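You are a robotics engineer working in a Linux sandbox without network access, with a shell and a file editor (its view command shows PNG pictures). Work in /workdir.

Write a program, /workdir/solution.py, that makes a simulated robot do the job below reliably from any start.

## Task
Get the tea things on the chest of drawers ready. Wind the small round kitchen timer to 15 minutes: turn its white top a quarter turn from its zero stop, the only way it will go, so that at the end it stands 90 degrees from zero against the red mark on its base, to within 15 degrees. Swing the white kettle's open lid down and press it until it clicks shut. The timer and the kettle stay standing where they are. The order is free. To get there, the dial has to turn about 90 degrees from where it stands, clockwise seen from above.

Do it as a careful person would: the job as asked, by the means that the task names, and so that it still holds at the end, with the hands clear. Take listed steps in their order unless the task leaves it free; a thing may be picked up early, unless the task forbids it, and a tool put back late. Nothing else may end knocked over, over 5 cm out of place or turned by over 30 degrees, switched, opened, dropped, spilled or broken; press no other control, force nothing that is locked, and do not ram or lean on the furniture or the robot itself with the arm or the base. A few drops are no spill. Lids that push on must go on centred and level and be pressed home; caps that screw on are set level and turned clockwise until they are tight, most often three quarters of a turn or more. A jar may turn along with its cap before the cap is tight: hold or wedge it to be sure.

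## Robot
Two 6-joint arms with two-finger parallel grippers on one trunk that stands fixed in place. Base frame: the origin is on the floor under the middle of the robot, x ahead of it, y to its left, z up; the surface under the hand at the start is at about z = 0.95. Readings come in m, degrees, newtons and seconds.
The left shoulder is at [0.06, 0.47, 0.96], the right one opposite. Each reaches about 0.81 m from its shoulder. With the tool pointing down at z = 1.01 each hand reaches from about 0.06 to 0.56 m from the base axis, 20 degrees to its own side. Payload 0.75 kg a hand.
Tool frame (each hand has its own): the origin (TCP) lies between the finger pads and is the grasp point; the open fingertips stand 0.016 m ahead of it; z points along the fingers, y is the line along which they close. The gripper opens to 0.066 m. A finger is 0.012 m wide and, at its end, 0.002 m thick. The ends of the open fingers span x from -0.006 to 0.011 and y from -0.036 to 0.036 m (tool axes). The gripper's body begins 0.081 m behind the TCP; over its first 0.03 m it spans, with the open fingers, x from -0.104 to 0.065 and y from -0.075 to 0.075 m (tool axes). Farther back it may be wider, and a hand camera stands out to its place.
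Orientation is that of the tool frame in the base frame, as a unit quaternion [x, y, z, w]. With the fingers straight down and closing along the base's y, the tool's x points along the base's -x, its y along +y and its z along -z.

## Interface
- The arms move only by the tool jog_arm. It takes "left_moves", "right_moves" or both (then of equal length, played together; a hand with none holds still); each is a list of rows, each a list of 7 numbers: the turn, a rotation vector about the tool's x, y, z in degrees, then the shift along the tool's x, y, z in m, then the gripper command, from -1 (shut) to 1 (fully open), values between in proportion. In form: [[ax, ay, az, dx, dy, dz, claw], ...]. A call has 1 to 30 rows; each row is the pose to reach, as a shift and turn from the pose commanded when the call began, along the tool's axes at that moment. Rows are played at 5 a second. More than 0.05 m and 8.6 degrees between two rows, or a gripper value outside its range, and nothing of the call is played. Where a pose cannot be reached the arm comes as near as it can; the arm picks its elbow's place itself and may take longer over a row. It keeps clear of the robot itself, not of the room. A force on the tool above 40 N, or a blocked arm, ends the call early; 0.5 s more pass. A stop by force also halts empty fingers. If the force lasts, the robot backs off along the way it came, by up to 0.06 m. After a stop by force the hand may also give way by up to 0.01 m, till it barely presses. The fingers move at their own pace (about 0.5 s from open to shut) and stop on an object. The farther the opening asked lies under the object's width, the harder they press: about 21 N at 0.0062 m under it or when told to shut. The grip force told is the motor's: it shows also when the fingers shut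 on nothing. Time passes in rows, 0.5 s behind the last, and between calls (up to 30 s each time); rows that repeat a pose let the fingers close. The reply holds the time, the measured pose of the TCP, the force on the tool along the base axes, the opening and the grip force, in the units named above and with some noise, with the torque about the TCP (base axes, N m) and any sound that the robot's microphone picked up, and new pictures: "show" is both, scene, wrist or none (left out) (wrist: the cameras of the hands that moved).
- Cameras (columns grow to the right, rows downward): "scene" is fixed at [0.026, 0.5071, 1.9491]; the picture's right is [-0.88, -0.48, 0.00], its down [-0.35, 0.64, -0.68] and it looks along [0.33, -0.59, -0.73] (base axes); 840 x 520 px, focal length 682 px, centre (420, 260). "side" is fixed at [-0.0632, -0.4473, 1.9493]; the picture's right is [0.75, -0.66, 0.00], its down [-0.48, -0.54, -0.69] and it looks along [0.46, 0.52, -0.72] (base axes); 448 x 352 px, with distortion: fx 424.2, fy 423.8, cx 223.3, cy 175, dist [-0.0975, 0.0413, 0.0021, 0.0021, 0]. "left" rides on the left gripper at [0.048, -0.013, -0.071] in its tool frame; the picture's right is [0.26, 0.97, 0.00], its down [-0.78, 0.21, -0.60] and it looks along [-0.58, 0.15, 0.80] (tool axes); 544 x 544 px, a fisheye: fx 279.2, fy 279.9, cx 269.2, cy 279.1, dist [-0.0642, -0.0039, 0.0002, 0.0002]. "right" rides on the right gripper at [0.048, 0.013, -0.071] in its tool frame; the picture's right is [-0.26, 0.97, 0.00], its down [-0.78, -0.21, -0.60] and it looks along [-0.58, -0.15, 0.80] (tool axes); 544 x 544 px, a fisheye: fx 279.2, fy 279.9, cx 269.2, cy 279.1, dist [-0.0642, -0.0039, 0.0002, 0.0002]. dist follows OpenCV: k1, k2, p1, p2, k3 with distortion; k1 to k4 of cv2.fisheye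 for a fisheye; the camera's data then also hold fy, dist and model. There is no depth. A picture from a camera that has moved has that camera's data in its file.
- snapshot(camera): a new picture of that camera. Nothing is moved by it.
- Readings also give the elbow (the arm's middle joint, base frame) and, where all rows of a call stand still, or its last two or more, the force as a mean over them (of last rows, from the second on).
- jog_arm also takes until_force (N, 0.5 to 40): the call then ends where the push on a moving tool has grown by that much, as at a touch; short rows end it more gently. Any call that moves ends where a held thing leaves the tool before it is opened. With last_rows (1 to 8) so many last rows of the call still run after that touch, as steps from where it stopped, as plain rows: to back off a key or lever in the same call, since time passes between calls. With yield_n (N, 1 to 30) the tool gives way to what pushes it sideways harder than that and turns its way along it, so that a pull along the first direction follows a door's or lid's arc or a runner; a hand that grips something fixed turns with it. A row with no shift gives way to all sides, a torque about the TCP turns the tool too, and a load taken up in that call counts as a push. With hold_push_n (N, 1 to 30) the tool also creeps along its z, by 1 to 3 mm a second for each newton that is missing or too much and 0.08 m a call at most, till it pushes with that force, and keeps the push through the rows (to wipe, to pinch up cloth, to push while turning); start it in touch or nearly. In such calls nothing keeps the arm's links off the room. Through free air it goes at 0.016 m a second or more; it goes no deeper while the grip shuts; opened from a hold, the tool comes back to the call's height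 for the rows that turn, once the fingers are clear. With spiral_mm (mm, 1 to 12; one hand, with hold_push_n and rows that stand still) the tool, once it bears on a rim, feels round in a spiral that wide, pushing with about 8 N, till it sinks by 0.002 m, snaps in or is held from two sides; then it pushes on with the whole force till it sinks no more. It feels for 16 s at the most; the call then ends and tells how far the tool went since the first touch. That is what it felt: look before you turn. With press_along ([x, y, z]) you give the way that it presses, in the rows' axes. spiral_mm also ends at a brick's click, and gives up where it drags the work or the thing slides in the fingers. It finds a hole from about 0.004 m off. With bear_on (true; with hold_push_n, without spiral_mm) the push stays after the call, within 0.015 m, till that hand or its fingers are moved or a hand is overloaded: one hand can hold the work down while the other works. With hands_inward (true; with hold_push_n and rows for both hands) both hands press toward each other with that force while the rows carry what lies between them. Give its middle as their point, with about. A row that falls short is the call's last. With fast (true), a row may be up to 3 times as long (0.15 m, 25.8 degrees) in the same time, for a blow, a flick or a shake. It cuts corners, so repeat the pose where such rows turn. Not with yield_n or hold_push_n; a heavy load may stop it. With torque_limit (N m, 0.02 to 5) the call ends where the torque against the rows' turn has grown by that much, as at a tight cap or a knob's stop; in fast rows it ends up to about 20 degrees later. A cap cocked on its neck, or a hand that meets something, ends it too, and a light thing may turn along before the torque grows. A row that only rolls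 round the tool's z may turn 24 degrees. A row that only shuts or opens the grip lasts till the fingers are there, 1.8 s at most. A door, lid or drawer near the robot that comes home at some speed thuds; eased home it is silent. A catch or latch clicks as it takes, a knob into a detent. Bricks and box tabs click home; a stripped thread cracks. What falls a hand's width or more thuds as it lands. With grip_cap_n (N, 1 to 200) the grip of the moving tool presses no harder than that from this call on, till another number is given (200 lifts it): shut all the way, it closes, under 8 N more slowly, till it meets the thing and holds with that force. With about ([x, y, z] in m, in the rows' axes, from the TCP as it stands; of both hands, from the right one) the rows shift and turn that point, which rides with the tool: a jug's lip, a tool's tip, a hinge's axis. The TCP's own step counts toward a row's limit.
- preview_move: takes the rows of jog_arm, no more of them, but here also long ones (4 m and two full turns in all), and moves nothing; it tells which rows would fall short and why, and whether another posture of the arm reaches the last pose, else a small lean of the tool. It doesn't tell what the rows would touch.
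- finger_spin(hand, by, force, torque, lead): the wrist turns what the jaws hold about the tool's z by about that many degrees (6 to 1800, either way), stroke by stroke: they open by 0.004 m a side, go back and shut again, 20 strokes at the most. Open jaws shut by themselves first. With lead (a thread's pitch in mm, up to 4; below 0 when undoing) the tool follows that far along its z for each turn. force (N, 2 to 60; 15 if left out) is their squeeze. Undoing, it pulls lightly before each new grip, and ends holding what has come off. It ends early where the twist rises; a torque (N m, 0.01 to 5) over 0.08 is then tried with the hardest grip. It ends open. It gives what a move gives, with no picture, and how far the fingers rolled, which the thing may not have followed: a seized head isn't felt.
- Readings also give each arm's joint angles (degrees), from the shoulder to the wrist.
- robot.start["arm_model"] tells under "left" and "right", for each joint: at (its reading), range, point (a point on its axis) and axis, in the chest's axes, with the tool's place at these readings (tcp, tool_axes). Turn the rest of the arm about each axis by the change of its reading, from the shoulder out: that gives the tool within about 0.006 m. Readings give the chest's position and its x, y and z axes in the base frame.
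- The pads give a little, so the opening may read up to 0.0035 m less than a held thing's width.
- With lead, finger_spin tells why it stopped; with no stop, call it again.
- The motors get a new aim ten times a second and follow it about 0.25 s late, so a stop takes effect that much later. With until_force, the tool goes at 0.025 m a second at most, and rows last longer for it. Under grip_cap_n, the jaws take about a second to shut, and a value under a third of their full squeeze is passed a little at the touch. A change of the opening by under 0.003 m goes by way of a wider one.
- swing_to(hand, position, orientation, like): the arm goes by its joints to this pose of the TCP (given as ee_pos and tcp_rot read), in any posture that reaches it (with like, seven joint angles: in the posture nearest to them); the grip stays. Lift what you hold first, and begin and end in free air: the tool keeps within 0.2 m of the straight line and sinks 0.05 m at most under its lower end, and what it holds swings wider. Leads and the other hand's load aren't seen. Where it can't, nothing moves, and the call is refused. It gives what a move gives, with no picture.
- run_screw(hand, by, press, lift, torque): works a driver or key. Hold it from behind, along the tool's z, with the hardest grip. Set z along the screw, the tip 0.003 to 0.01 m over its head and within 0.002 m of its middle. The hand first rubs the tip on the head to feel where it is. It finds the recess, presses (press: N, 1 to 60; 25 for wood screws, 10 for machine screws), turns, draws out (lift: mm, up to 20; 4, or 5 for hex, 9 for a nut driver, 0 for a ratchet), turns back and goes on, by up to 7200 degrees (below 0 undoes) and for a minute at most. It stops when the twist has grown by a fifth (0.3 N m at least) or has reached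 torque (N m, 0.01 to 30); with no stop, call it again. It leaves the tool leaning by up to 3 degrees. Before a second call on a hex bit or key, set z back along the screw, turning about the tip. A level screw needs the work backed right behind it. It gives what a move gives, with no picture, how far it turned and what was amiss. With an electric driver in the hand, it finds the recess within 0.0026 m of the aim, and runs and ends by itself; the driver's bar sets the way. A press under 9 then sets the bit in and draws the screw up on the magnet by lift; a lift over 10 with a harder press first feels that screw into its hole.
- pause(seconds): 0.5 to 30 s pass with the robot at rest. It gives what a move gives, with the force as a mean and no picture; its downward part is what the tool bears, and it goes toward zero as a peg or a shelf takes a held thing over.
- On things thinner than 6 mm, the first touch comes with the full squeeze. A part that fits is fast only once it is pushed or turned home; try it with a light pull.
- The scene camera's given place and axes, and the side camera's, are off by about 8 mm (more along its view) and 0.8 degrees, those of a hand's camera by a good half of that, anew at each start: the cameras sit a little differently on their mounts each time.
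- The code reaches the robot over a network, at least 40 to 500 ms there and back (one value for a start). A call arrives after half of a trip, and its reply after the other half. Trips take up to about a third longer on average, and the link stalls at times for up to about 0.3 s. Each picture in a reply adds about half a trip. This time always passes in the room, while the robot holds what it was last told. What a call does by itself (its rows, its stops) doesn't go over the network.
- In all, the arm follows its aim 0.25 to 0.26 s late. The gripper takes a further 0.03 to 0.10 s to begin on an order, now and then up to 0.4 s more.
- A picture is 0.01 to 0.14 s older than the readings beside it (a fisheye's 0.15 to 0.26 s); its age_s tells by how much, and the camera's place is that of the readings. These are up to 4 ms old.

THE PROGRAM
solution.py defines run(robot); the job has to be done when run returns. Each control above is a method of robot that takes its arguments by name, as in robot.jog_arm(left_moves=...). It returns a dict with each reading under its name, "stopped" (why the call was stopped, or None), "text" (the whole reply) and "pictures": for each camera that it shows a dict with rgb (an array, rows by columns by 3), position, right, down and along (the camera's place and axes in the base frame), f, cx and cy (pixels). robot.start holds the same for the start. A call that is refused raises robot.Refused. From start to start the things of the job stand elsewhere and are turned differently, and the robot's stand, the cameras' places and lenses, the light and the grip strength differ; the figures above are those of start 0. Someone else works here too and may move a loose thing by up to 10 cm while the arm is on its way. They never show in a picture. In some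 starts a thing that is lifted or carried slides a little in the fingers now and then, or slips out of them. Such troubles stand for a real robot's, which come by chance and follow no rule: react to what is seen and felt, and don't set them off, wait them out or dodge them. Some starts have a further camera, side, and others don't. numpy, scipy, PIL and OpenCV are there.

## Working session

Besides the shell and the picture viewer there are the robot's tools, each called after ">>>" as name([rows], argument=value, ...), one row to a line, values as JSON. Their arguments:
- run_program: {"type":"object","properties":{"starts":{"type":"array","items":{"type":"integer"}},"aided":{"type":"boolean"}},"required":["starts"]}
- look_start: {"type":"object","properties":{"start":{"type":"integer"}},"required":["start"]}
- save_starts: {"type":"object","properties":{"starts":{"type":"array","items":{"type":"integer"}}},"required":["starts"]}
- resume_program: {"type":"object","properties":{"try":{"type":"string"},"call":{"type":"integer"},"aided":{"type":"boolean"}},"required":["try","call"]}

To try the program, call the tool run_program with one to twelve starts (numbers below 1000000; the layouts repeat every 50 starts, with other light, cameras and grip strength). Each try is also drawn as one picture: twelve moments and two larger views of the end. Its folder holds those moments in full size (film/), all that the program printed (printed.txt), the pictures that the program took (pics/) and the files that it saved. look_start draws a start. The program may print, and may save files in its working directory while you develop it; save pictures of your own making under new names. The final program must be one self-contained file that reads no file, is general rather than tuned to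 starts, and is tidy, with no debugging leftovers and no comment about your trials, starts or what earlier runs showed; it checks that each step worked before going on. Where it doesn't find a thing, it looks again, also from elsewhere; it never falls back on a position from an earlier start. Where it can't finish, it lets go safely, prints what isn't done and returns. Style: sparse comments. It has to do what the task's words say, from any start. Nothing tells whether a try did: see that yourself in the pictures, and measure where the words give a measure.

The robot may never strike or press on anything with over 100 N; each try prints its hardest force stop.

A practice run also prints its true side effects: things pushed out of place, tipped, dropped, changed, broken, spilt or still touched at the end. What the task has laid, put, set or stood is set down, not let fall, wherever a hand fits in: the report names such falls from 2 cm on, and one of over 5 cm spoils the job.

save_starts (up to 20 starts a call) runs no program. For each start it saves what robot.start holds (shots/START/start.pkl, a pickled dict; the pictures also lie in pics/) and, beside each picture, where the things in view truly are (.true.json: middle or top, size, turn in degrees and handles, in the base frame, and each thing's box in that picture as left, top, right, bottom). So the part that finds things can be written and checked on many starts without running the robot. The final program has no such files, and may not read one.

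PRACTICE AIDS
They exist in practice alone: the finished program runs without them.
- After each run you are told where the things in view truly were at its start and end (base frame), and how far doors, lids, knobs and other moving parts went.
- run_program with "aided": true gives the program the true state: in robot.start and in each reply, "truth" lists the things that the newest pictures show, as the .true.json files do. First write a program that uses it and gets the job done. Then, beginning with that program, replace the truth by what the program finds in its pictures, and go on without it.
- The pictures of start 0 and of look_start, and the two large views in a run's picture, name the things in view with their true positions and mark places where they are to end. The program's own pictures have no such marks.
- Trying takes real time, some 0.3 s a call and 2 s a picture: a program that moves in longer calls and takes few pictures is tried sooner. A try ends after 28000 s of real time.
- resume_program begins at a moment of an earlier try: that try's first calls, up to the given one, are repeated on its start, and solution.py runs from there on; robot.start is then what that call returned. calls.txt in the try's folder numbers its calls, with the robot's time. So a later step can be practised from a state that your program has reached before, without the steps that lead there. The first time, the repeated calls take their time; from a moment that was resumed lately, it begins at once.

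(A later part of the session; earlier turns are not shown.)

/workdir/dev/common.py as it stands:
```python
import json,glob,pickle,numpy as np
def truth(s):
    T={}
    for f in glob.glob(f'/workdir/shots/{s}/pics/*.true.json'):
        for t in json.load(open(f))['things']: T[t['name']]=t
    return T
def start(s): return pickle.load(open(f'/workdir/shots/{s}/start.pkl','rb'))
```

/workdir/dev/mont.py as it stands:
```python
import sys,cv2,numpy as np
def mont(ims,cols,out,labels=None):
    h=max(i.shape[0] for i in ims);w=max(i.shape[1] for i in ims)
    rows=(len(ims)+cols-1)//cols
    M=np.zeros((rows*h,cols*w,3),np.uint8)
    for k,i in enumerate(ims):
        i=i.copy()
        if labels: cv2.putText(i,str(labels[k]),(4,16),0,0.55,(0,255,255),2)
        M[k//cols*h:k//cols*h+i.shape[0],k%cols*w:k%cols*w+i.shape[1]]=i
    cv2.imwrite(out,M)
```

View /workdir/dev/m0.png

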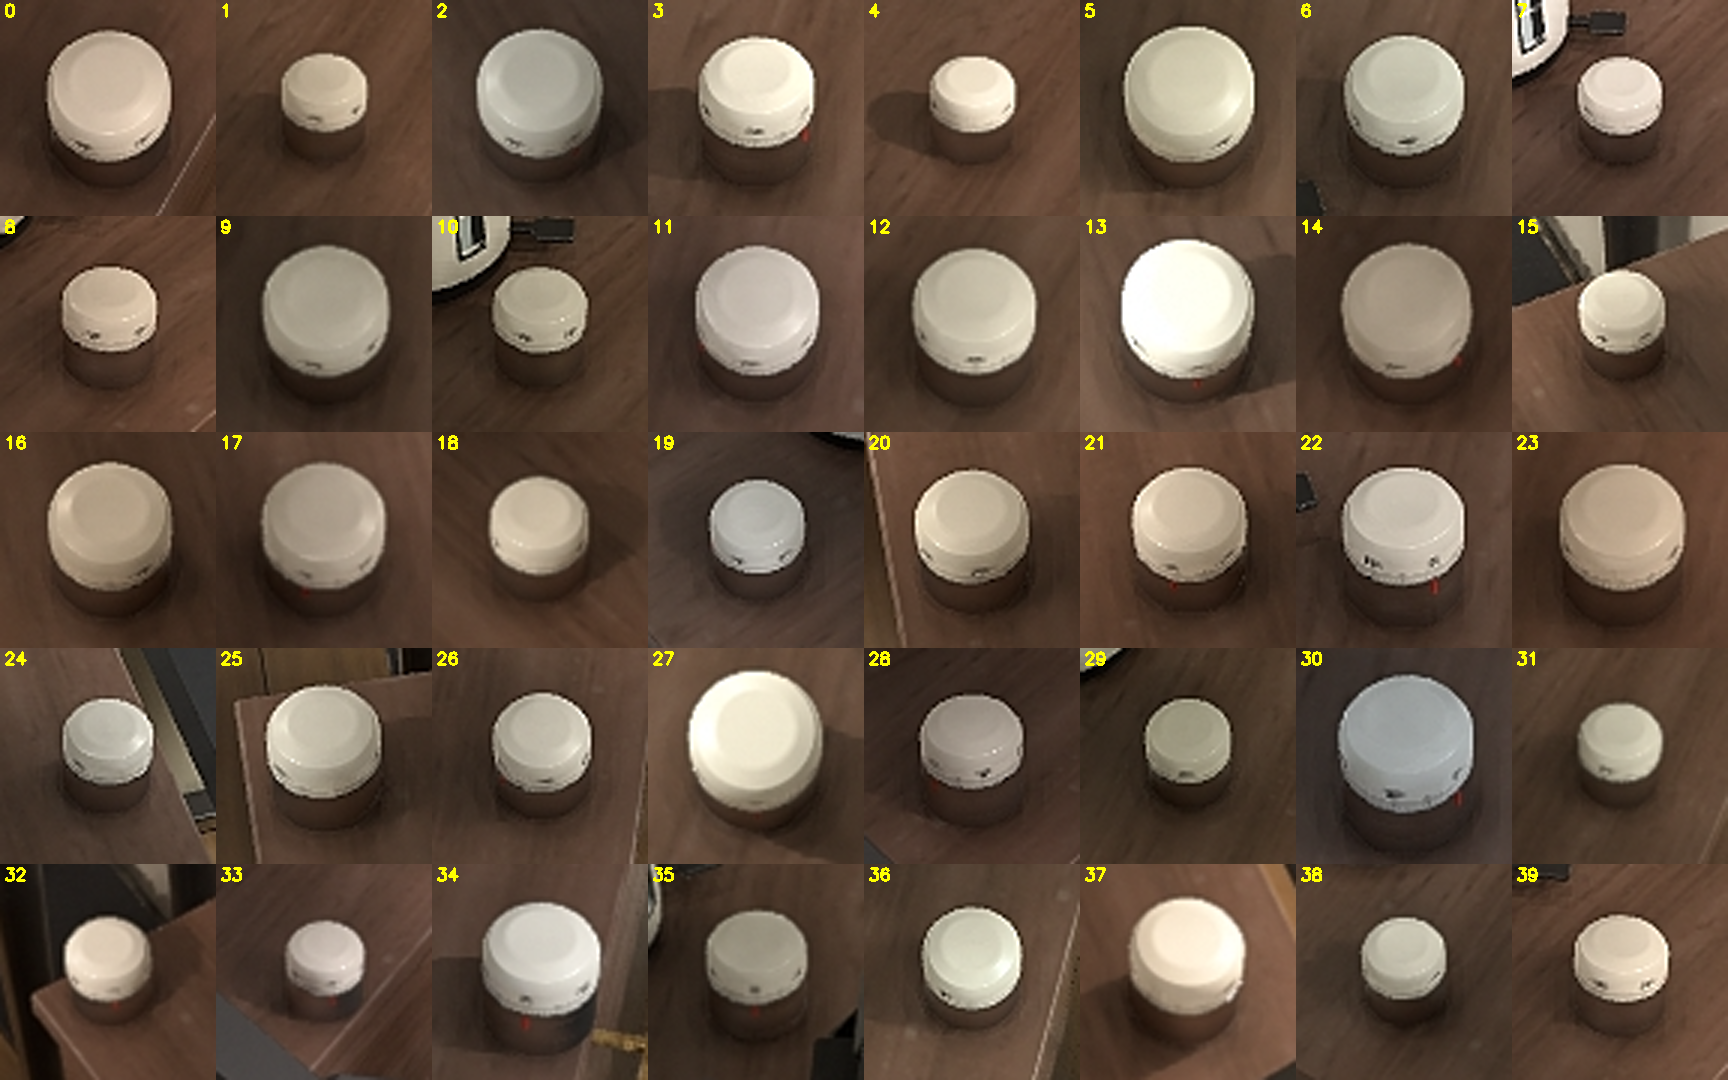

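View /workdir/dev/m1.png

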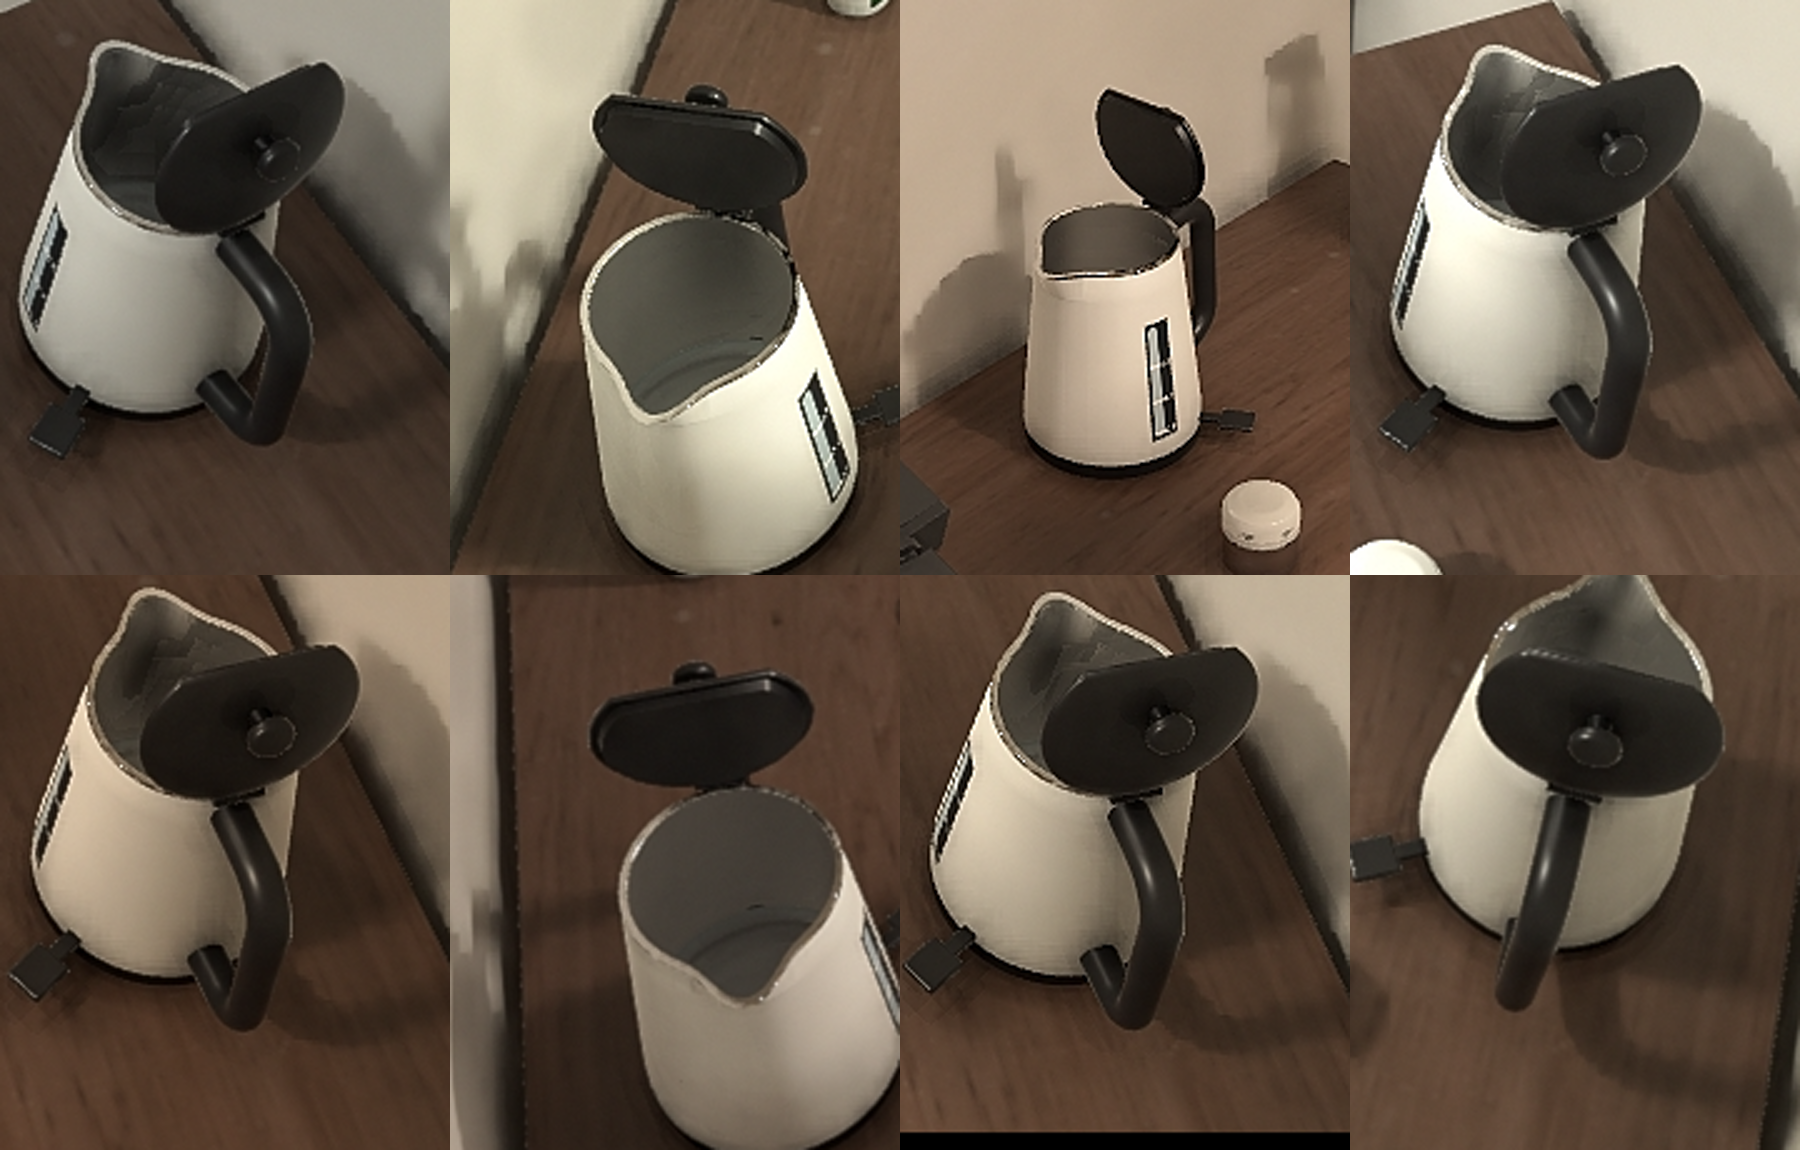

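```bash
cd /workdir; cat > dev/lib0.py <<'E'
import pickle
import numpy as np
from scipy.spatial.transform import Rotation as Rot
LOG=[]
def tool_frame(az, pitch, roll=0.0):
    # az: heading of tool, pitch 90 = straight down
    base=Rot.from_quat([0,1,0,0])
    return Rot.from_euler('z',az,degrees=True)*Rot.from_euler('y',pitch-90,degrees=True)*base*Rot.from_euler('z',roll,degrees=True)
class Hand:
    def __init__(s,robot,side):
        s.robot,s.side,s.claw=robot,side,1.0
        s.take(robot.start)
        s.shoulder=np.array([0.06,0.47 if side=='left' else -0.47,0.96])
    def take(s,r):
        s.r=r
        s.p=np.array(r[s.side+'_ee_pos']);s.R=Rot.from_quat(r[s.side+'_tcp_rot'])
    def jog(s,rows,tag='',**kw):
        r=s.robot.jog_arm(**{s.side+'_moves':[[float(x) for x in q] for q in rows]},**kw)
        s.take(r);s.say(tag);return r
    def say(s,tag):
        r=s.r;g=lambda k:r[s.side+'_'+k]
        print(tag,'t',r['clock'],'p',s.p,'rv',(s.R*Rot.from_quat([0,1,0,0]).inv()).as_euler('ZYX',degrees=True).round(1),'F',g('wrist_force'),'T',g('wrist_torque'),'w',g('grip_width'),g('finger_force'),'q',g('joint angles'),r['stopped'],
          [l for l in r['text'].split('\n') if not l.startswith(('left_','right_','chest','clock'))])
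    def move(s,p,R=None,claw=None,step=0.04,turn=8,hold=0,tag='',**kw):
        R=s.R if R is None else R
        if claw is not None: s.claw=claw
        d=s.R.inv().apply(np.array(p)-s.p);w=(s.R.inv()*R).as_rotvec(degrees=True)
        n=int(max(1,np.ceil(np.linalg.norm(d)/step),np.ceil(np.linalg.norm(w)/turn)))
        rows=[[*(w*k/n),*(d*k/n),s.claw] for k in range(1,n+1)]
        return s.jog(rows+[rows[-1]]*hold,tag+' ->'+str(np.round(p,4)),**kw)
    def look(s,tag=''):
        r=s.robot.snapshot(camera=s.side)
        LOG.append(dict(tag=tag,side=s.side,pic=r['pictures'][s.side],p=r.get(s.side+'_ee_pos',s.p),q=r.get(s.side+'_tcp_rot',s.R.as_quat()),truth=r.get('truth'),j=s.r[s.side+'_joint angles']))
        pickle.dump(LOG,open('log.pkl','wb'))
        print('  look',tag,[(t['name'],t['centre'],t.get('now'),t.get('yaw'),t.get('tilt')) for t in r.get('truth',[]) if t['name'] in('dial','kitchen timer','kettle lid')])
        return r
E
cat > dev/e1.py <<'E'
def run(robot):
    T={t['name']:t for t in robot.start['truth']}
    c=np.array(T['dial']['centre'])
    h=Hand(robot,'left' if c[1]>0 else 'right')
    az=np.degrees(np.arctan2(*(c-h.shoulder)[1::-1]))
    home=h.p.copy(),h.R
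    R=tool_frame(az+45,90)
    r=h.move(c+[0,0,0.14],R,hold=1);print(r['text'],list(r))
    r=h.look('h14');print(r['text'],list(r))
    h.move(c+[0,0,0.08],R,hold=1);h.look('h8')
    h.move(c+[0,0,0.045],R,hold=1)
    h.move(c+[0,0,0.045],R,hold=1)
    h.move(c+[0,0,0.045],R,hold=1);h.look('h4.5')
    back=R.apply([1,0,0])
    h.move(c+[0,0,0.045]+0.06*back,R,hold=1);h.look('back')
    h.move(c+[0,0,0.0]+0.06*back,R,hold=1);h.look('backlow')
    h.move(c+[0,0,0.14]+0.06*back,R,hold=1)
    h.move(*home)
    h=Hand(robot,'right')
    pv=np.array(T['kettle lid']['pivot'])
    az=np.degrees(np.arctan2(*(pv-h.shoulder)[1::-1]))
    R=tool_frame(az+10,20)
    print(robot.preview_move(right_moves=[[0,0,0,-0.5,0,0,1]]))
    h.move([0.35,-0.35,1.27],tool_frame(20,50),hold=1);h.look('k0')
    h.move(pv+[-0.08,-0.12,0.10],R,hold=1);h.look('k1')
    h.move(pv+[-0.02,-0.07,0.09],R,hold=1);h.look('k2')
    h.move(pv+[-0.02,-0.07,0.09],R,claw=-1,hold=3);h.look('k3')
    robot.snapshot(camera='scene');robot.snapshot(camera='side')
E
cat dev/lib0.py dev/e1.py > solution.py
```

```text
(no output)
```

>>> run_program(starts=[0], aided=true)

```text
start 0: the program ran to its end; ended at 24 s after 25 calls; force stops 0; side effects: none; picture: runs/003_start0/film.png
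truly, at the start (base frame, m): dial middle [0.299, 0.093, 0.998], turned to 0.0 degrees (shut 0.0, open 355.0); kettle lid middle [0.551, -0.113, 1.206], turned to 81.8 degrees (shut 0.0, open 82.0); sponge middle [0.355, -0.416, 0.966]; wood cleaner bottle trigger middle [0.565, -0.473, 1.175], turned to -0.0 degrees (shut 0.0, open 20.0); wood cleaner bottle middle [0.565, -0.51, 1.085], turned -90.0 degrees; kitchen timer middle [0.299, 0.093, 0.967], turned -55.0 degrees; kettle switch middle [0.453, -0.115, 0.972], turned to 0.0 degrees (shut 0.0, open 14.0)
truly, at the end (base frame, m): dial middle [0.299, 0.093, 0.998], turned to 0.0 degrees (shut 0.0, open 355.0); kettle lid middle [0.551, -0.113, 1.206], turned to 81.8 degrees (shut 0.0, open 82.0); kettle middle [0.55, -0.091, 1.048], turned -90.0 degrees; kettle switch middle [0.453, -0.115, 0.972], turned to 0.0 degrees (shut 0.0, open 14.0); wood cleaner bottle middle [0.565, -0.51, 1.085], turned -90.0 degrees; sponge middle [0.355, -0.416, 0.966]; kitchen timer middle [0.299, 0.093, 0.967], turned -55.0 degrees; top chest drawer middle [0.413, -0.2, 0.81], slid to 0.0 (shut 0.0, open 0.343)
truly, parts that move: dial turns from 0 (shut) to 355 (open) degrees: 0 at the start, 0 to 0 on the way, 0 at the end; kettle lid turns from 0 (shut) to 82 (open) degrees: 81.8 at the start, 81.8 to 81.8 on the way, 81.8 at the end; wood cleaner bottle trigger turns from 0 (shut) to 20 (open) degrees: -0 at the start, -0 to -0 on the way, -0 at the end; kettle switch turns from 0 (shut) to 14 (open) degrees: 0 at the start, 0 to 0 on the way, 0 at the end; top chest drawer slides from 0 (shut) to 343 (open) mm: 0 at the start, 0 to 0 on the way, 0 at the end
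_z': 0.982}, {'name': 'wood cleaner bottle trigger', 'centre': [0.565, -0.473, 1.175], 'handles': [[0.565, -0.466, 1.17]], 'moves': 'turns', 'axis': [-1.0, 0.0, 0.0], 'pivot': [0.565, -0.477, 1.198], 'now': -0.0, 'shut_open': [0.0, 20.0]}, {'name': 'wood cleaner bottle', 'centre': [0.565, -0.51, 1.085], 'size': [0.111, 0.058, 0.27], 'yaw': -90.0, 'tilt': 0, 'foot_top_z': [0.95, 1.22]}, {'name': 'kitchen timer', 'centre': [0.299, 0.093, 0.967], 'size': [0.062, 0.062, 0.034], 'yaw': -55.0, 'tilt': 0, 'foot_top_z': [0.95, 0.984]}, {'name': 'kettle switch', 'centre': [0.453, -0.115, 0.972], 'handles': [[0.449, -0.118, 0.976]], 'moves': 'turns', 'axis': [0.5, -0.87, 0.0], 'pivot': [0.487, -0.096, 0.972], 'now': 0.0, 'shut_open': [0.0, 14.0]}], 'pictures': {}}
 ->[ 0.35 -0.35  1.27] t 17.6 p [ 0.3552 -0.3499  1.2607] rv [ 20.2 -38.1  -0.3] F [0.1, -1.1, -9.7] T [-0.06, 0.37, 0.03] w 0.066 0.0 q [23.7, -22.4, 0.0, 80.7, -2.5, 83.7, 3.0] None ["right joints allow a turn about the tool's z of: [170.0, -170.0]"]
  look k0 [('dial', [0.299, 0.093, 0.998], 0.0, None, None), ('kettle lid', [0.551, -0.113, 1.206], 81.8, None, None), ('kitchen timer', [0.299, 0.093, 0.967], None, -55.0, 0)]
 ->[ 0.47  -0.242  1.249] t 20.1 p [ 0.4614 -0.2416  1.2678] rv [ 48.6 -71.8  -3.3] F [0.9, 0.9, 6.4] T [-0.23, 0.22, 0.19] w 0.066 0.0 q [19.3, -13.0, 0.0, 90.7, 40.5, 39.8, -43.0] None ["right joints allow a turn about the tool's z of: [220.0, -130.0]"]
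  look k1 [('dial', [0.299, 0.093, 0.998], 0.0, None, None), ('kettle lid', [0.551, -0.113, 1.206], 81.8, None, None), ('kitchen timer', [0.299, 0.093, 0.967], None, -55.0, 0)]
 ->[ 0.53  -0.192  1.239] t 21.8 p [ 0.5314 -0.1932  1.2297] rv [ 45.  -69.2   0.4] F [-15.4, -7.9, -9.7] T [-0.09, 0.27, 0.22] w 0.066 0.1 q [22.9, 2.5, 0.0, 79.2, 37.0, 36.6, -39.5] None ["right joints allow a turn about the tool's z of: [210.0, -130.0]"]
  look k2 [('dial', [0.299, 0.093, 0.998], 0.0, None, None), ('kettle lid', [0.551, -0.113, 1.206], 81.8, None, None), ('kitchen timer', [0.299, 0.093, 0.967], None, -55.0, 0)]
 ->[ 0.53  -0.192  1.239] t 23.4 p [ 0.5313 -0.1918  1.2401] rv [ 45.1 -70.2   0. ] F [-12.4, -6.0, -8.9] T [0.1, -0.05, -0.03] w 0.0001 15.1 q [23.1, 2.6, 0.0, 77.7, 36.5, 36.7, -38.5] None ["right joints allow a turn about the tool's z of: [210.0, -130.0]"]
  look k3 [('dial', [0.299, 0.093, 0.998], 0.0, None, None), ('kettle lid', [0.551, -0.113, 1.206], 81.8, None, None), ('kitchen timer', [0.299, 0.093, 0.967], None, -55.0, 0)]
```

```bash
cd /workdir/runs/003_start0; ls . pics; cut -c1-420 printed.txt | head -70; cat calls.txt | cut -c1-150 | head
```

```text
.:
calls.txt
film
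film.png
log.pkl
pics
printed.txt
solution.py

pics:
000_left.json
000_left.png
000_right.json
000_right.png
000_scene.json
000_scene.png
000_side.json
000_side.png
002_left.json
002_left.png
004_left.json
004_left.png
009_left.json
009_left.png
011_left.json
011_left.png
014_left.json
014_left.png
020_right.json
020_right.png
022_right.json
022_right.png
024_right.json
024_right.png
027_right.json
027_right.png
028_scene.json
028_scene.png
029_side.json
029_side.png
 ->[0.299 0.093 1.138] t 2.8 p [0.2989 0.0923 1.1337] rv [-12.5  -0.    0.7] F [-11.9, 19.5, -15.2] T [-0.26, -0.16, -0.04] w 0.0662 0.1 q [57.9, 23.7, 0.0, 42.2, -0.5, 114.7, 45.1] None ["left joints allow a turn about the tool's z of: [220.0, -130.0]"]
clock: 2.8
left_ee_pos: [0.2989, 0.0923, 1.1337]
left_tcp_rot: [0.109, 0.994, 0.006, 0.001]
left_wrist_force: [-11.9, 19.5, -15.2]
left_wrist_torque: [-0.26, -0.16, -0.04]
left_grip_width: 0.0662
left_finger_force: 0.1
left_joint angles: [57.9, 23.7, 0.0, 42.2, -0.5, 114.7, 45.1]
left_elbow: [0.1546, 0.3182, 1.2106]
right_ee_pos: [0.3001, -0.4707, 1.1582]
right_tcp_rot: [0.003, 1.0, -0.002, -0.004]
right_wrist_force: [-1.9, -0.1, -1.0]
right_wrist_torque: [0.04, 0.01, 0.04]
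right_grip_width: 0.066
right_finger_force: 0.0
right_joint angles: [0.0, -19.3, 0.0, 90.8, -0.2, 108.9, 0.2]
right_elbow: [0.0194, -0.472, 1.2634]
left joints allow a turn about the tool's z of: [220.0, -130.0]
chest position: [0.0, -0.0001, 0.9599]
chest axes: [[1.0, 0.0, 0.0], [0.0, 1.0, 0.0], [0.0, 0.0, 1.0]] ['stopped', 'text', 'clock', 'left_ee_pos', 'left_tcp_rot', 'left_wrist_force', 'left_wrist_torque', 'left_grip_width', 'left_finger_force', 'left_joint angles', 'left_elbow', 'right_ee_pos', 'right_tcp_rot', 'right_wrist_force', 'right_wrist_torque', 'right_grip_width', 'right_finger_force', 'right_joint angles', 'right_elbow', "left joints allow a turn
  look h14 [('dial', [0.299, 0.093, 0.998], 0.0, None, None), ('kettle lid', [0.551, -0.113, 1.206], 81.8, None, None), ('kitchen timer', [0.299, 0.093, 0.967], None, -55.0, 0)]
taken ['stopped', 'text', 'taken', 'truth', 'pictures']
 ->[0.299 0.093 1.078] t 4.3 p [0.3015 0.088  1.0646] rv [-12.6   0.8   1.6] F [12.3, -19.2, 8.2] T [0.37, 0.09, 0.0] w 0.0662 0.2 q [58.0, 20.6, 0.0, 60.8, -0.6, 100.3, 45.2] None ["left joints allow a turn about the tool's z of: [220.0, -130.0]"]
  look h8 [('dial', [0.299, 0.093, 0.998], 0.0, None, None), ('kettle lid', [0.551, -0.113, 1.206], 81.8, None, None), ('kitchen timer', [0.299, 0.093, 0.967], None, -55.0, 0)]
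 ->[0.299 0.093 1.043] t 5.7 p [0.2982 0.0928 1.0423] rv [-12.7   0.2  -0.3] F [10.4, -18.3, 5.8] T [0.32, 0.1, 0.02] w 0.0662 0.1 q [57.6, 17.4, 0.0, 70.0, 0.4, 92.6, 44.9] None ["left joints allow a turn about the tool's z of: [220.0, -130.0]"]
 ->[0.299 0.093 1.043] t 6.7 p [0.2986 0.0931 1.0426] rv [-12.7   0.1  -0.2] F [1.3, -4.9, -5.7] T [-0.32, -0.07, 0.03] w 0.0662 0.0 q [57.5, 17.4, 0.0, 70.0, 0.2, 92.6, 44.8] None ["left joints allow a turn about the tool's z of: [220.0, -130.0]"]
 ->[0.299 0.093 1.043] t 7.8 p [0.2986 0.0932 1.0429] rv [-12.7   0.1  -0.2] F [2.3, -5.1, -4.5] T [-0.35, -0.09, 0.01] w 0.0662 0.0 q [57.5, 17.3, 0.0, 70.0, 0.2, 92.6, 44.8] None ["left joints allow a turn about the tool's z of: [220.0, -130.0]"]
  look h4.5 [('dial', [0.299, 0.093, 0.998], 0.0, None, None), ('kettle lid', [0.551, -0.113, 1.206], 81.8, None, None), ('kitchen timer', [0.299, 0.093, 0.967], None, -55.0, 0)]
 ->[0.2405 0.1061 1.043 ] t 9.3 p [0.2423 0.1067 1.047 ] rv [-12.5  -0.3   0. ] F [8.4, -15.1, 5.6] T [0.2, 0.28, -0.03] w 0.0662 0.0 q [63.5, 9.0, 0.0, 81.1, -0.3, 89.8, 51.0] None ["left joints allow a turn about the tool's z of: [220.0, -120.0]"]
  look back [('dial', [0.299, 0.093, 0.998], 0.0, None, None), ('kettle lid', [0.551, -0.113, 1.206], 81.8, None, None), ('kitchen timer', [0.299, 0.093, 0.967], None, -55.0, 0)]
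 ->[0.2405 0.1061 0.998 ] t 10.8 p [0.2393 0.1087 1.0027] rv [-12.5  -0.6  -0.2] F [7.0, -11.5, 3.6] T [0.25, 0.23, -0.02] w 0.0662 0.0 q [63.7, 8.9, 0.0, 89.7, -0.3, 81.0, 51.3] None ["left joints allow a turn about the tool's z of: [220.0, -120.0]"]
  look backlow [('dial', [0.299, 0.093, 0.998], 0.0, None, None), ('kettle lid', [0.551, -0.113, 1.206], 81.8, None, None), ('kitchen timer', [0.299, 0.093, 0.967], None, -55.0, 0)]
 ->[0.2405 0.1061 1.138 ] t 12.7 p [0.2373 0.1109 1.142 ] rv [-12.4  -0.8  -0.8] F [-7.2, 14.6, -13.0] T [-0.24, -0.24, -0.01] w 0.0662 0.0 q [63.8, 10.4, 0.0, 60.7, -0.1, 107.8, 51.3] None ["left joints allow a turn about the tool's z of: [220.0, -120.0]"]
 ->[0.3005 0.4709 1.1583] t 15.3 p [0.3053 0.4664 1.1544] rv [-0.5  1.6 -0.6] F [2.8, 0.7, -1.4] T [-0.12, -0.34, 0.01] w 0.0662 0.0 q [0.4, -17.8, 0.0, 90.4, 0.7, 109.2, 0.0] None ["left joints allow a turn about the tool's z of: [170.0, -170.0]"]
{'stopped': None, 'text': 'right hand would fall short: row 1 (row 1: joint 5 at its end (1 is at the shoulder); short by 0.287 m and 0.0 degrees; no clear posture reaches the last pose from here)', 'right hand would fall short': 'row 1 (row 1: joint 5 at its end (1 is at the shoulder); short by 0.287 m and 0.0 degrees; no clear posture reaches the last pose from here)', 'truth': [{'name': 'dial', 'centre': [0.299, 0
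 ->[ 0.35 -0.35  1.27] t 17.6 p [ 0.3552 -0.3499  1.2607] rv [ 20.2 -38.1  -0.3] F [0.1, -1.1, -9.7] T [-0.06, 0.37, 0.03] w 0.066 0.0 q [23.7, -22.4, 0.0, 80.7, -2.5, 83.7, 3.0] None ["right joints allow a turn about the tool's z of: [170.0, -170.0]"]
  look k0 [('dial', [0.299, 0.093, 0.998], 0.0, None, None), ('kettle lid', [0.551, -0.113, 1.206], 81.8, None, None), ('kitchen timer', [0.299, 0.093, 0.967], None, -55.0, 0)]
 ->[ 0.47  -0.242  1.249] t 20.1 p [ 0.4614 -0.2416  1.2678] rv [ 48.6 -71.8  -3.3] F [0.9, 0.9, 6.4] T [-0.23, 0.22, 0.19] w 0.066 0.0 q [19.3, -13.0, 0.0, 90.7, 40.5, 39.8, -43.0] None ["right joints allow a turn about the tool's z of: [220.0, -130.0]"]
  look k1 [('dial', [0.299, 0.093, 0.998], 0.0, None, None), ('kettle lid', [0.551, -0.113, 1.206], 81.8, None, None), ('kitchen timer', [0.299, 0.093, 0.967], None, -55.0, 0)]
 ->[ 0.53  -0.192  1.239] t 21.8 p [ 0.5314 -0.1932  1.2297] rv [ 45.  -69.2   0.4] F [-15.4, -7.9, -9.7] T [-0.09, 0.27, 0.22] w 0.066 0.1 q [22.9, 2.5, 0.0, 79.2, 37.0, 36.6, -39.5] None ["right joints allow a turn about the tool's z of: [210.0, -130.0]"]
  look k2 [('dial', [0.299, 0.093, 0.998], 0.0, None, None), ('kettle lid', [0.551, -0.113, 1.206], 81.8, None, None), ('kitchen timer', [0.299, 0.093, 0.967], None, -55.0, 0)]
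 ->[ 0.53  -0.192  1.239] t 23.4 p [ 0.5313 -0.1918  1.2401] rv [ 45.1 -70.2   0. ] F [-12.4, -6.0, -8.9] T [0.1, -0.05, -0.03] w 0.0001 15.1 q [23.1, 2.6, 0.0, 77.7, 36.5, 36.7, -38.5] None ["right joints allow a turn about the tool's z of: [210.0, -130.0]"]
  look k3 [('dial', [0.299, 0.093, 0.998], 0.0, None, None), ('kettle lid', [0.551, -0.113, 1.206], 81.8, None, None), ('kitchen timer', [0.299, 0.093, 0.967], None, -55.0, 0)]
1 2.8 s jog_arm
2 3.0 s snapshot
3 4.3 s jog_arm
4 4.4 s snapshot
5 5.7 s jog_arm
6 6.7 s jog_arm
7 7.8 s jog_arm
8 8.0 s snapshot
9 9.3 s jog_arm
10 9.4 s snapshot
```

View /workdir/runs/003_start0/film.png

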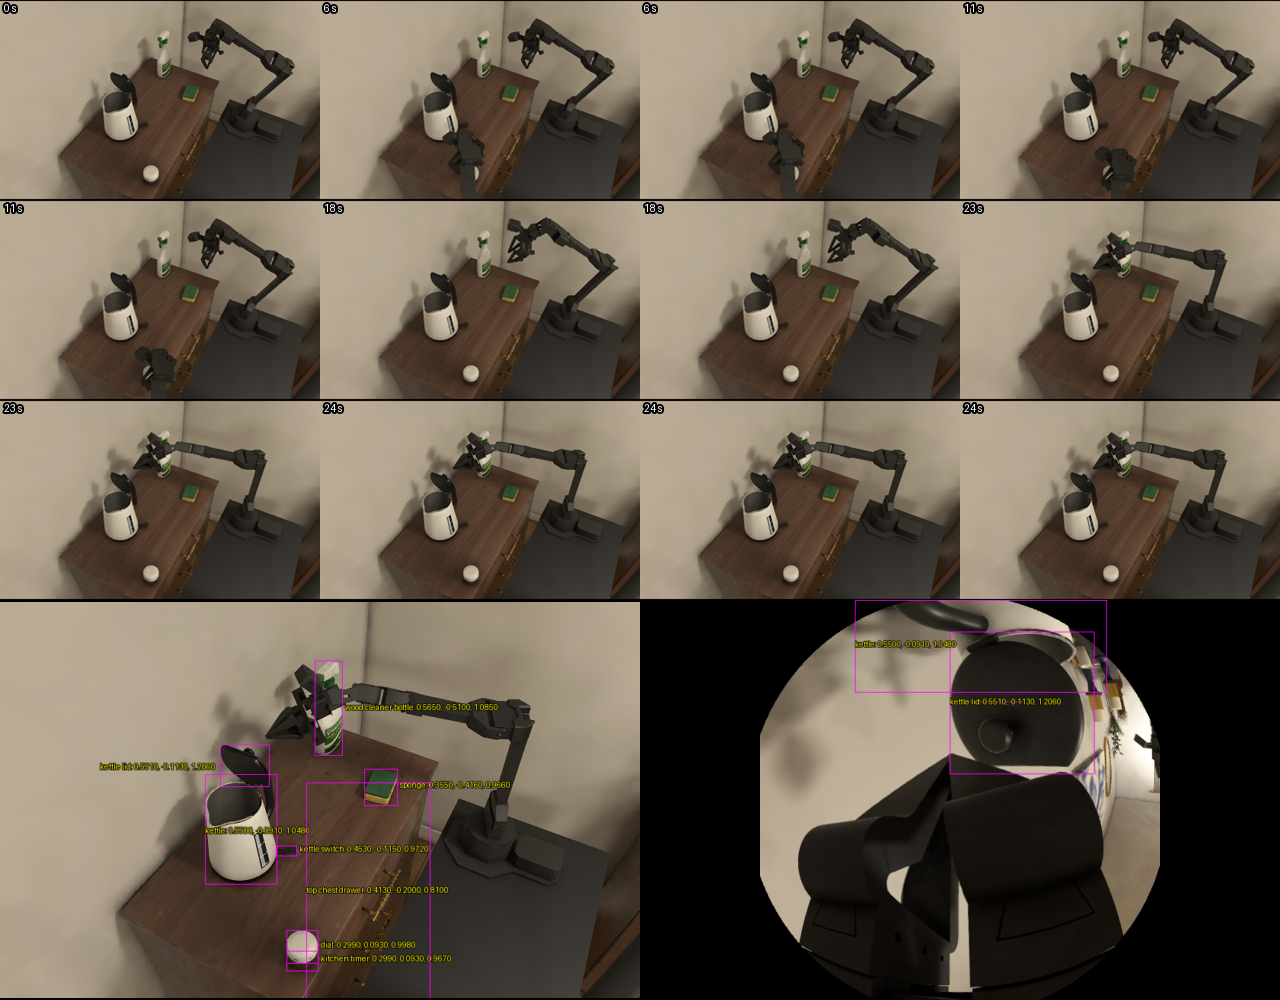

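```bash
cd /workdir/dev; cat >> common.py <<'E'
import cv2
from mont import mont
class Cam:
    def __init__(s,d):
        s.p=np.array(d['position'],float);s.R=np.array([d['right'],d['down'],d['along']],float)
        s.f=np.array([d['f'],d.get('fy',d['f'])]);s.c=np.array([d['cx'],d['cy']]);s.k=np.array(d.get('dist',np.zeros(5)),float);s.fish=d.get('model')=='fisheye';s.rgb=d.get('rgb')
    def project(s,P):
        q=(np.asarray(P,float)-s.p)@s.R.T
        if s.fish:
            r=np.hypot(q[...,0],q[...,1])+1e-12;t=np.arctan2(r,q[...,2]);k=s.k
            xy=q[...,:2]*(t*(1+k[0]*t**2+k[1]*t**4+k[2]*t**6+k[3]*t**8)/r)[...,None]
        else:
            x,y=q[...,0]/q[...,2],q[...,1]/q[...,2];k1,k2,p1,p2,k3=s.k;r=x*x+y*y;g=1+k1*r+k2*r*r+k3*r**3
            xy=np.stack([x*g+2*p1*x*y+p2*(r+2*x*x),y*g+p1*(r+2*y*y)+2*p2*x*y],-1)
        return xy*s.f+s.c
def ring(c,r,z,n=48):
    a=np.linspace(0,2*np.pi,n,endpoint=False);return np.stack([c[0]+r*np.cos(a),c[1]+r*np.sin(a),z+0*a],1)
def dots(im,uv,col=(0,255,0),k=1):
    for u in np.reshape(uv,(-1,2)):
        if np.all(np.abs(u)<1e4): cv2.circle(im,tuple(np.round(((u+.5)*k-.5)*8).astype(int)),8,col,-1,cv2.LINE_AA,3)
E
python3 -c "
from common import *
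L=pickle.load(open('../runs/003_start0/log.pkl','rb'))
ims=[]
for l in L:
    c=Cam(l['pic']);im=c.rgb[:,:,::-1].copy()
    dots(im,c.project(ring([.299,.093],.031,.984,24)))
    dots(im,c.project(ring([.55,-.06],.06,1.146,24)))
    dots(im,c.project([[.55,-.134,1.226],l['p']]),(0,0,255))
    ims.append(im)
mont(ims,3,'m0.png',[l['tag'] for l in L])
"
```

```text
(no output)
```

View /workdir/dev/m0.png

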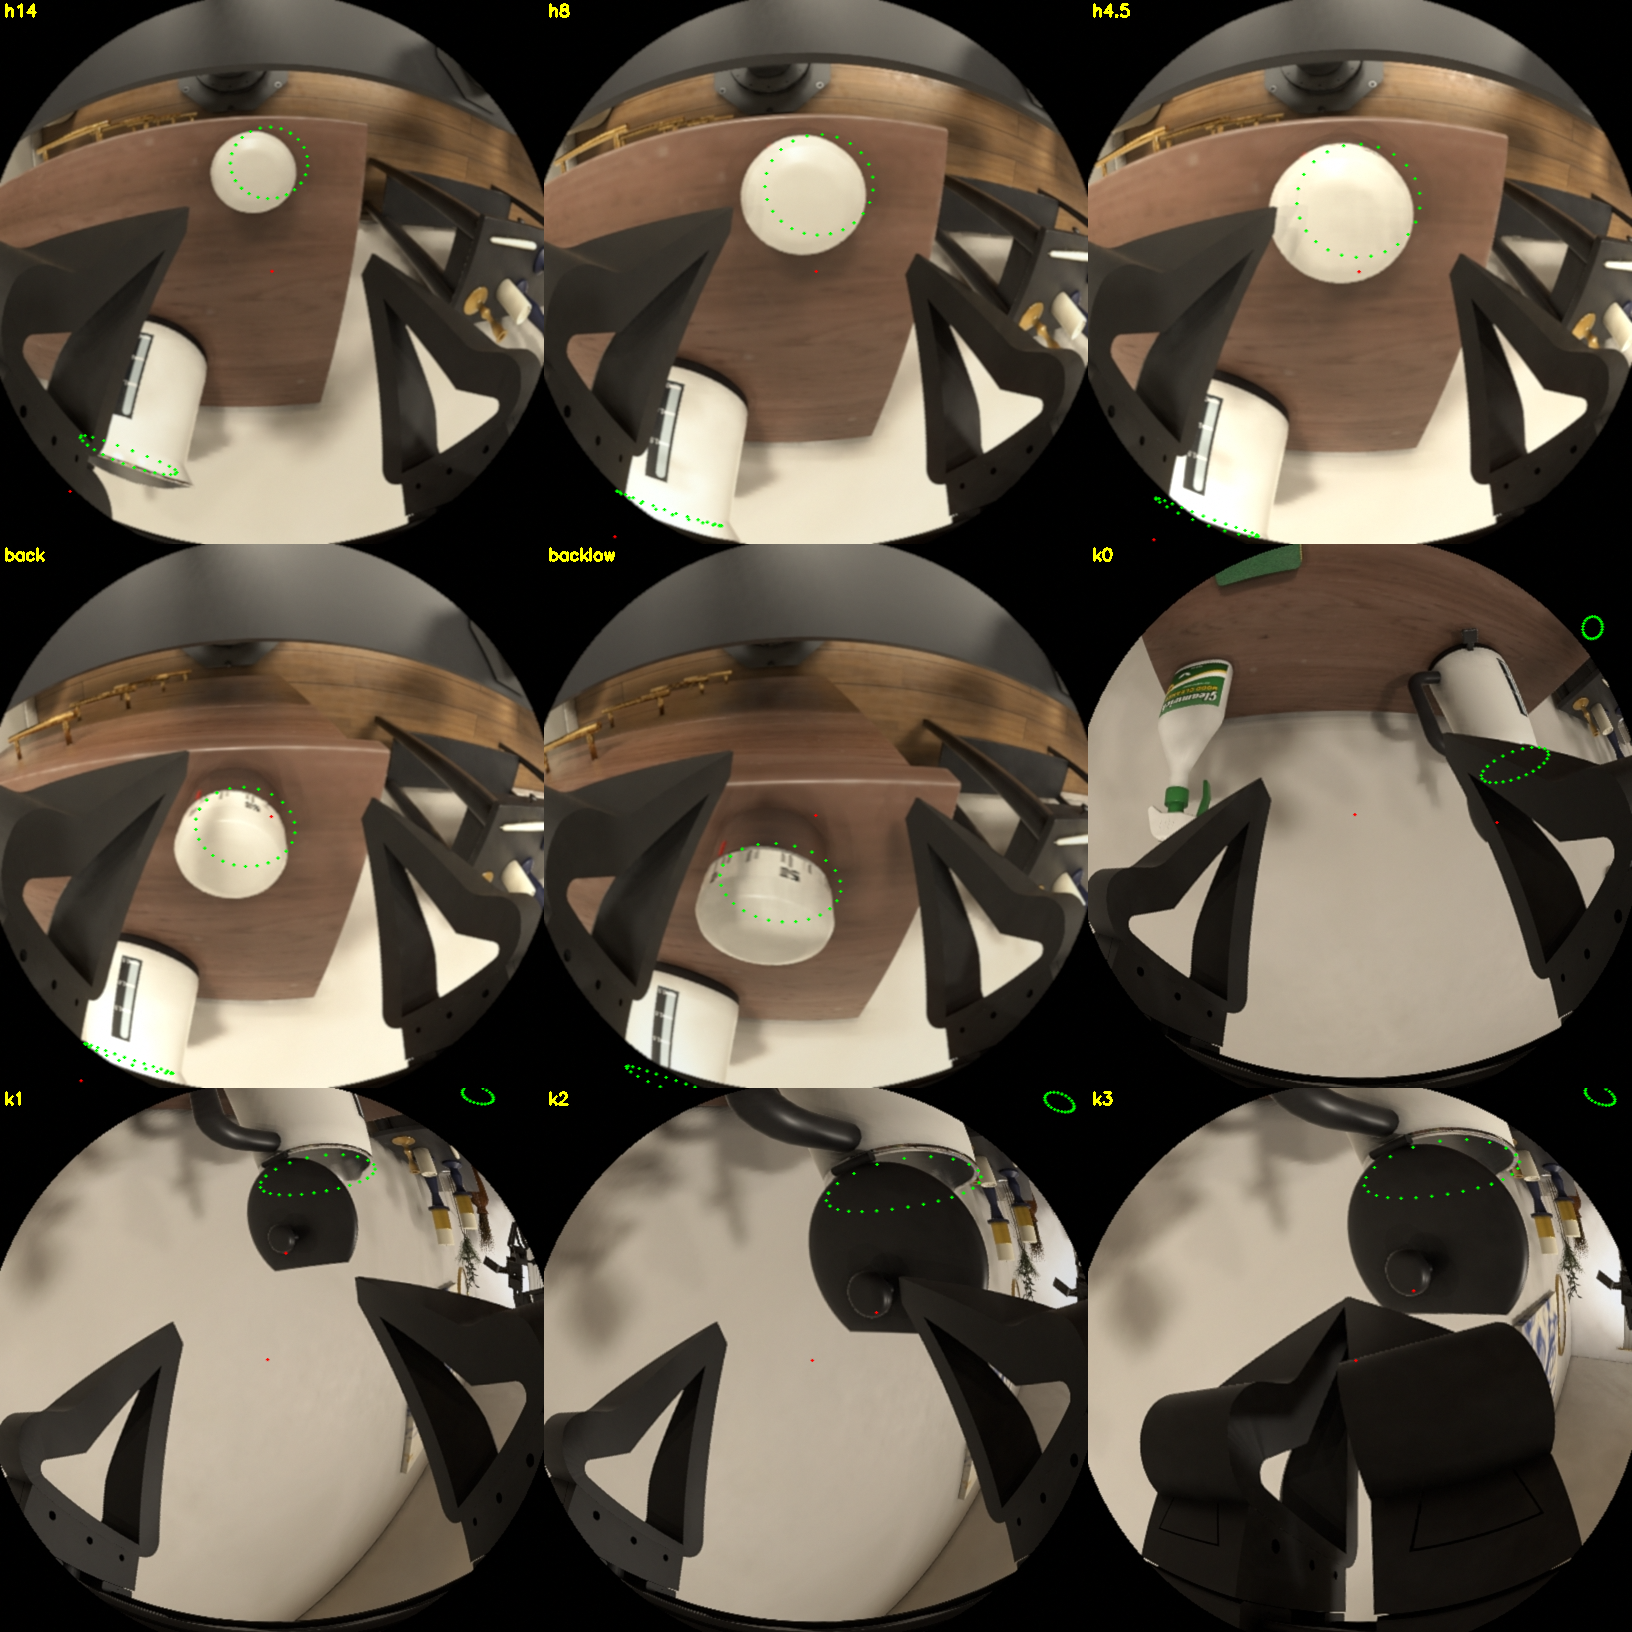

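```bash
cd /workdir/dev; python3 -c "
from common import *
from scipy.spatial.transform import Rotation as Rot
np.set_printoptions(suppress=True,precision=4,linewidth=200)
ims=[]
for s in range(12):
  d=start(s)
  for side in ('left','right'):
    c=Cam(d['pictures'][side]);R=Rot.from_quat(d[side+'_tcp_rot']);p=np.array(d[side+'_ee_pos'])
    if side=='left':print(s,side,R.inv().apply(c.p-p),R.inv().apply(c.R[2]),c.f,c.c,c.k,c.rgb.shape)
    im=c.rgb[:,:,::-1].copy()
    P=[[x,y,.016] for x in(-.006,.006) for y in(-.033,.033)]
    dots(im,c.project(R.apply(P)+p))
    if s<6: ims.append(im)
mont(ims,4,'m0.png')
L=pickle.load(open('../runs/003_start0/log.pkl','rb'))
mont([cv2.resize(L[i]['pic']['rgb'][y:y+200,130:330,::-1][::-1,::-1],None,fx=4,fy=4,interpolation=cv2.INTER_CUBIC) for i,y in((3,190),(4,240))],2,'m1.png')
"
```

```text
0 left [ 0.0484 -0.0135 -0.071 ] [-0.5779  0.1536  0.8016] [279.2 279.9] [269.2 279.1] [-0.0642 -0.0039  0.0002  0.0002] (544, 544, 3)
1 left [ 0.0474 -0.0124 -0.071 ] [-0.5768  0.1527  0.8025] [279.2 279.9] [269.2 279.1] [-0.0642 -0.0039  0.0002  0.0002] (544, 544, 3)
2 left [ 0.0476 -0.0119 -0.0711] [-0.5755  0.1521  0.8036] [279.2 279.9] [269.2 279.1] [-0.0642 -0.0039  0.0002  0.0002] (544, 544, 3)
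3 left [ 0.0479 -0.0116 -0.0711] [-0.5762  0.1517  0.803 ] [279.2 279.9] [269.2 279.1] [-0.0642 -0.0039  0.0002  0.0002] (544, 544, 3)
4 left [ 0.0475 -0.0133 -0.0711] [-0.5767  0.1526  0.8026] [279.2 279.9] [269.2 279.1] [-0.0642 -0.0039  0.0002  0.0002] (544, 544, 3)
5 left [ 0.0473 -0.0125 -0.0713] [-0.5764  0.152   0.8029] [279.2 279.9] [269.2 279.1] [-0.0642 -0.0039  0.0002  0.0002] (544, 544, 3)
6 left [ 0.048  -0.0135 -0.0709] [-0.5767  0.1517  0.8027] [279.2 279.9] [269.2 279.1] [-0.0642 -0.0039  0.0002  0.0002] (544, 544, 3)
7 left [ 0.0485 -0.0136 -0.0712] [-0.5756  0.1521  0.8035] [279.2 279.9] [269.2 279.1] [-0.0642 -0.0039  0.0002  0.0002] (544, 544, 3)
8 left [ 0.049  -0.0129 -0.0712] [-0.577   0.1536  0.8023] [279.2 279.9] [269.2 279.1] [-0.0642 -0.0039  0.0002  0.0002] (544, 544, 3)
9 left [ 0.0475 -0.0124 -0.0711] [-0.576  0.153  0.803] [279.2 279.9] [269.2 279.1] [-0.0642 -0.0039  0.0002  0.0002] (544, 544, 3)
10 left [ 0.0479 -0.012  -0.0711] [-0.5765  0.1512  0.803 ] [279.2 279.9] [269.2 279.1] [-0.0642 -0.0039  0.0002  0.0002] (544, 544, 3)
11 left [ 0.0469 -0.0117 -0.0703] [-0.5765  0.1531  0.8026] [279.2 279.9] [269.2 279.1] [-0.0642 -0.0039  0.0002  0.0002] (544, 544, 3)
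```

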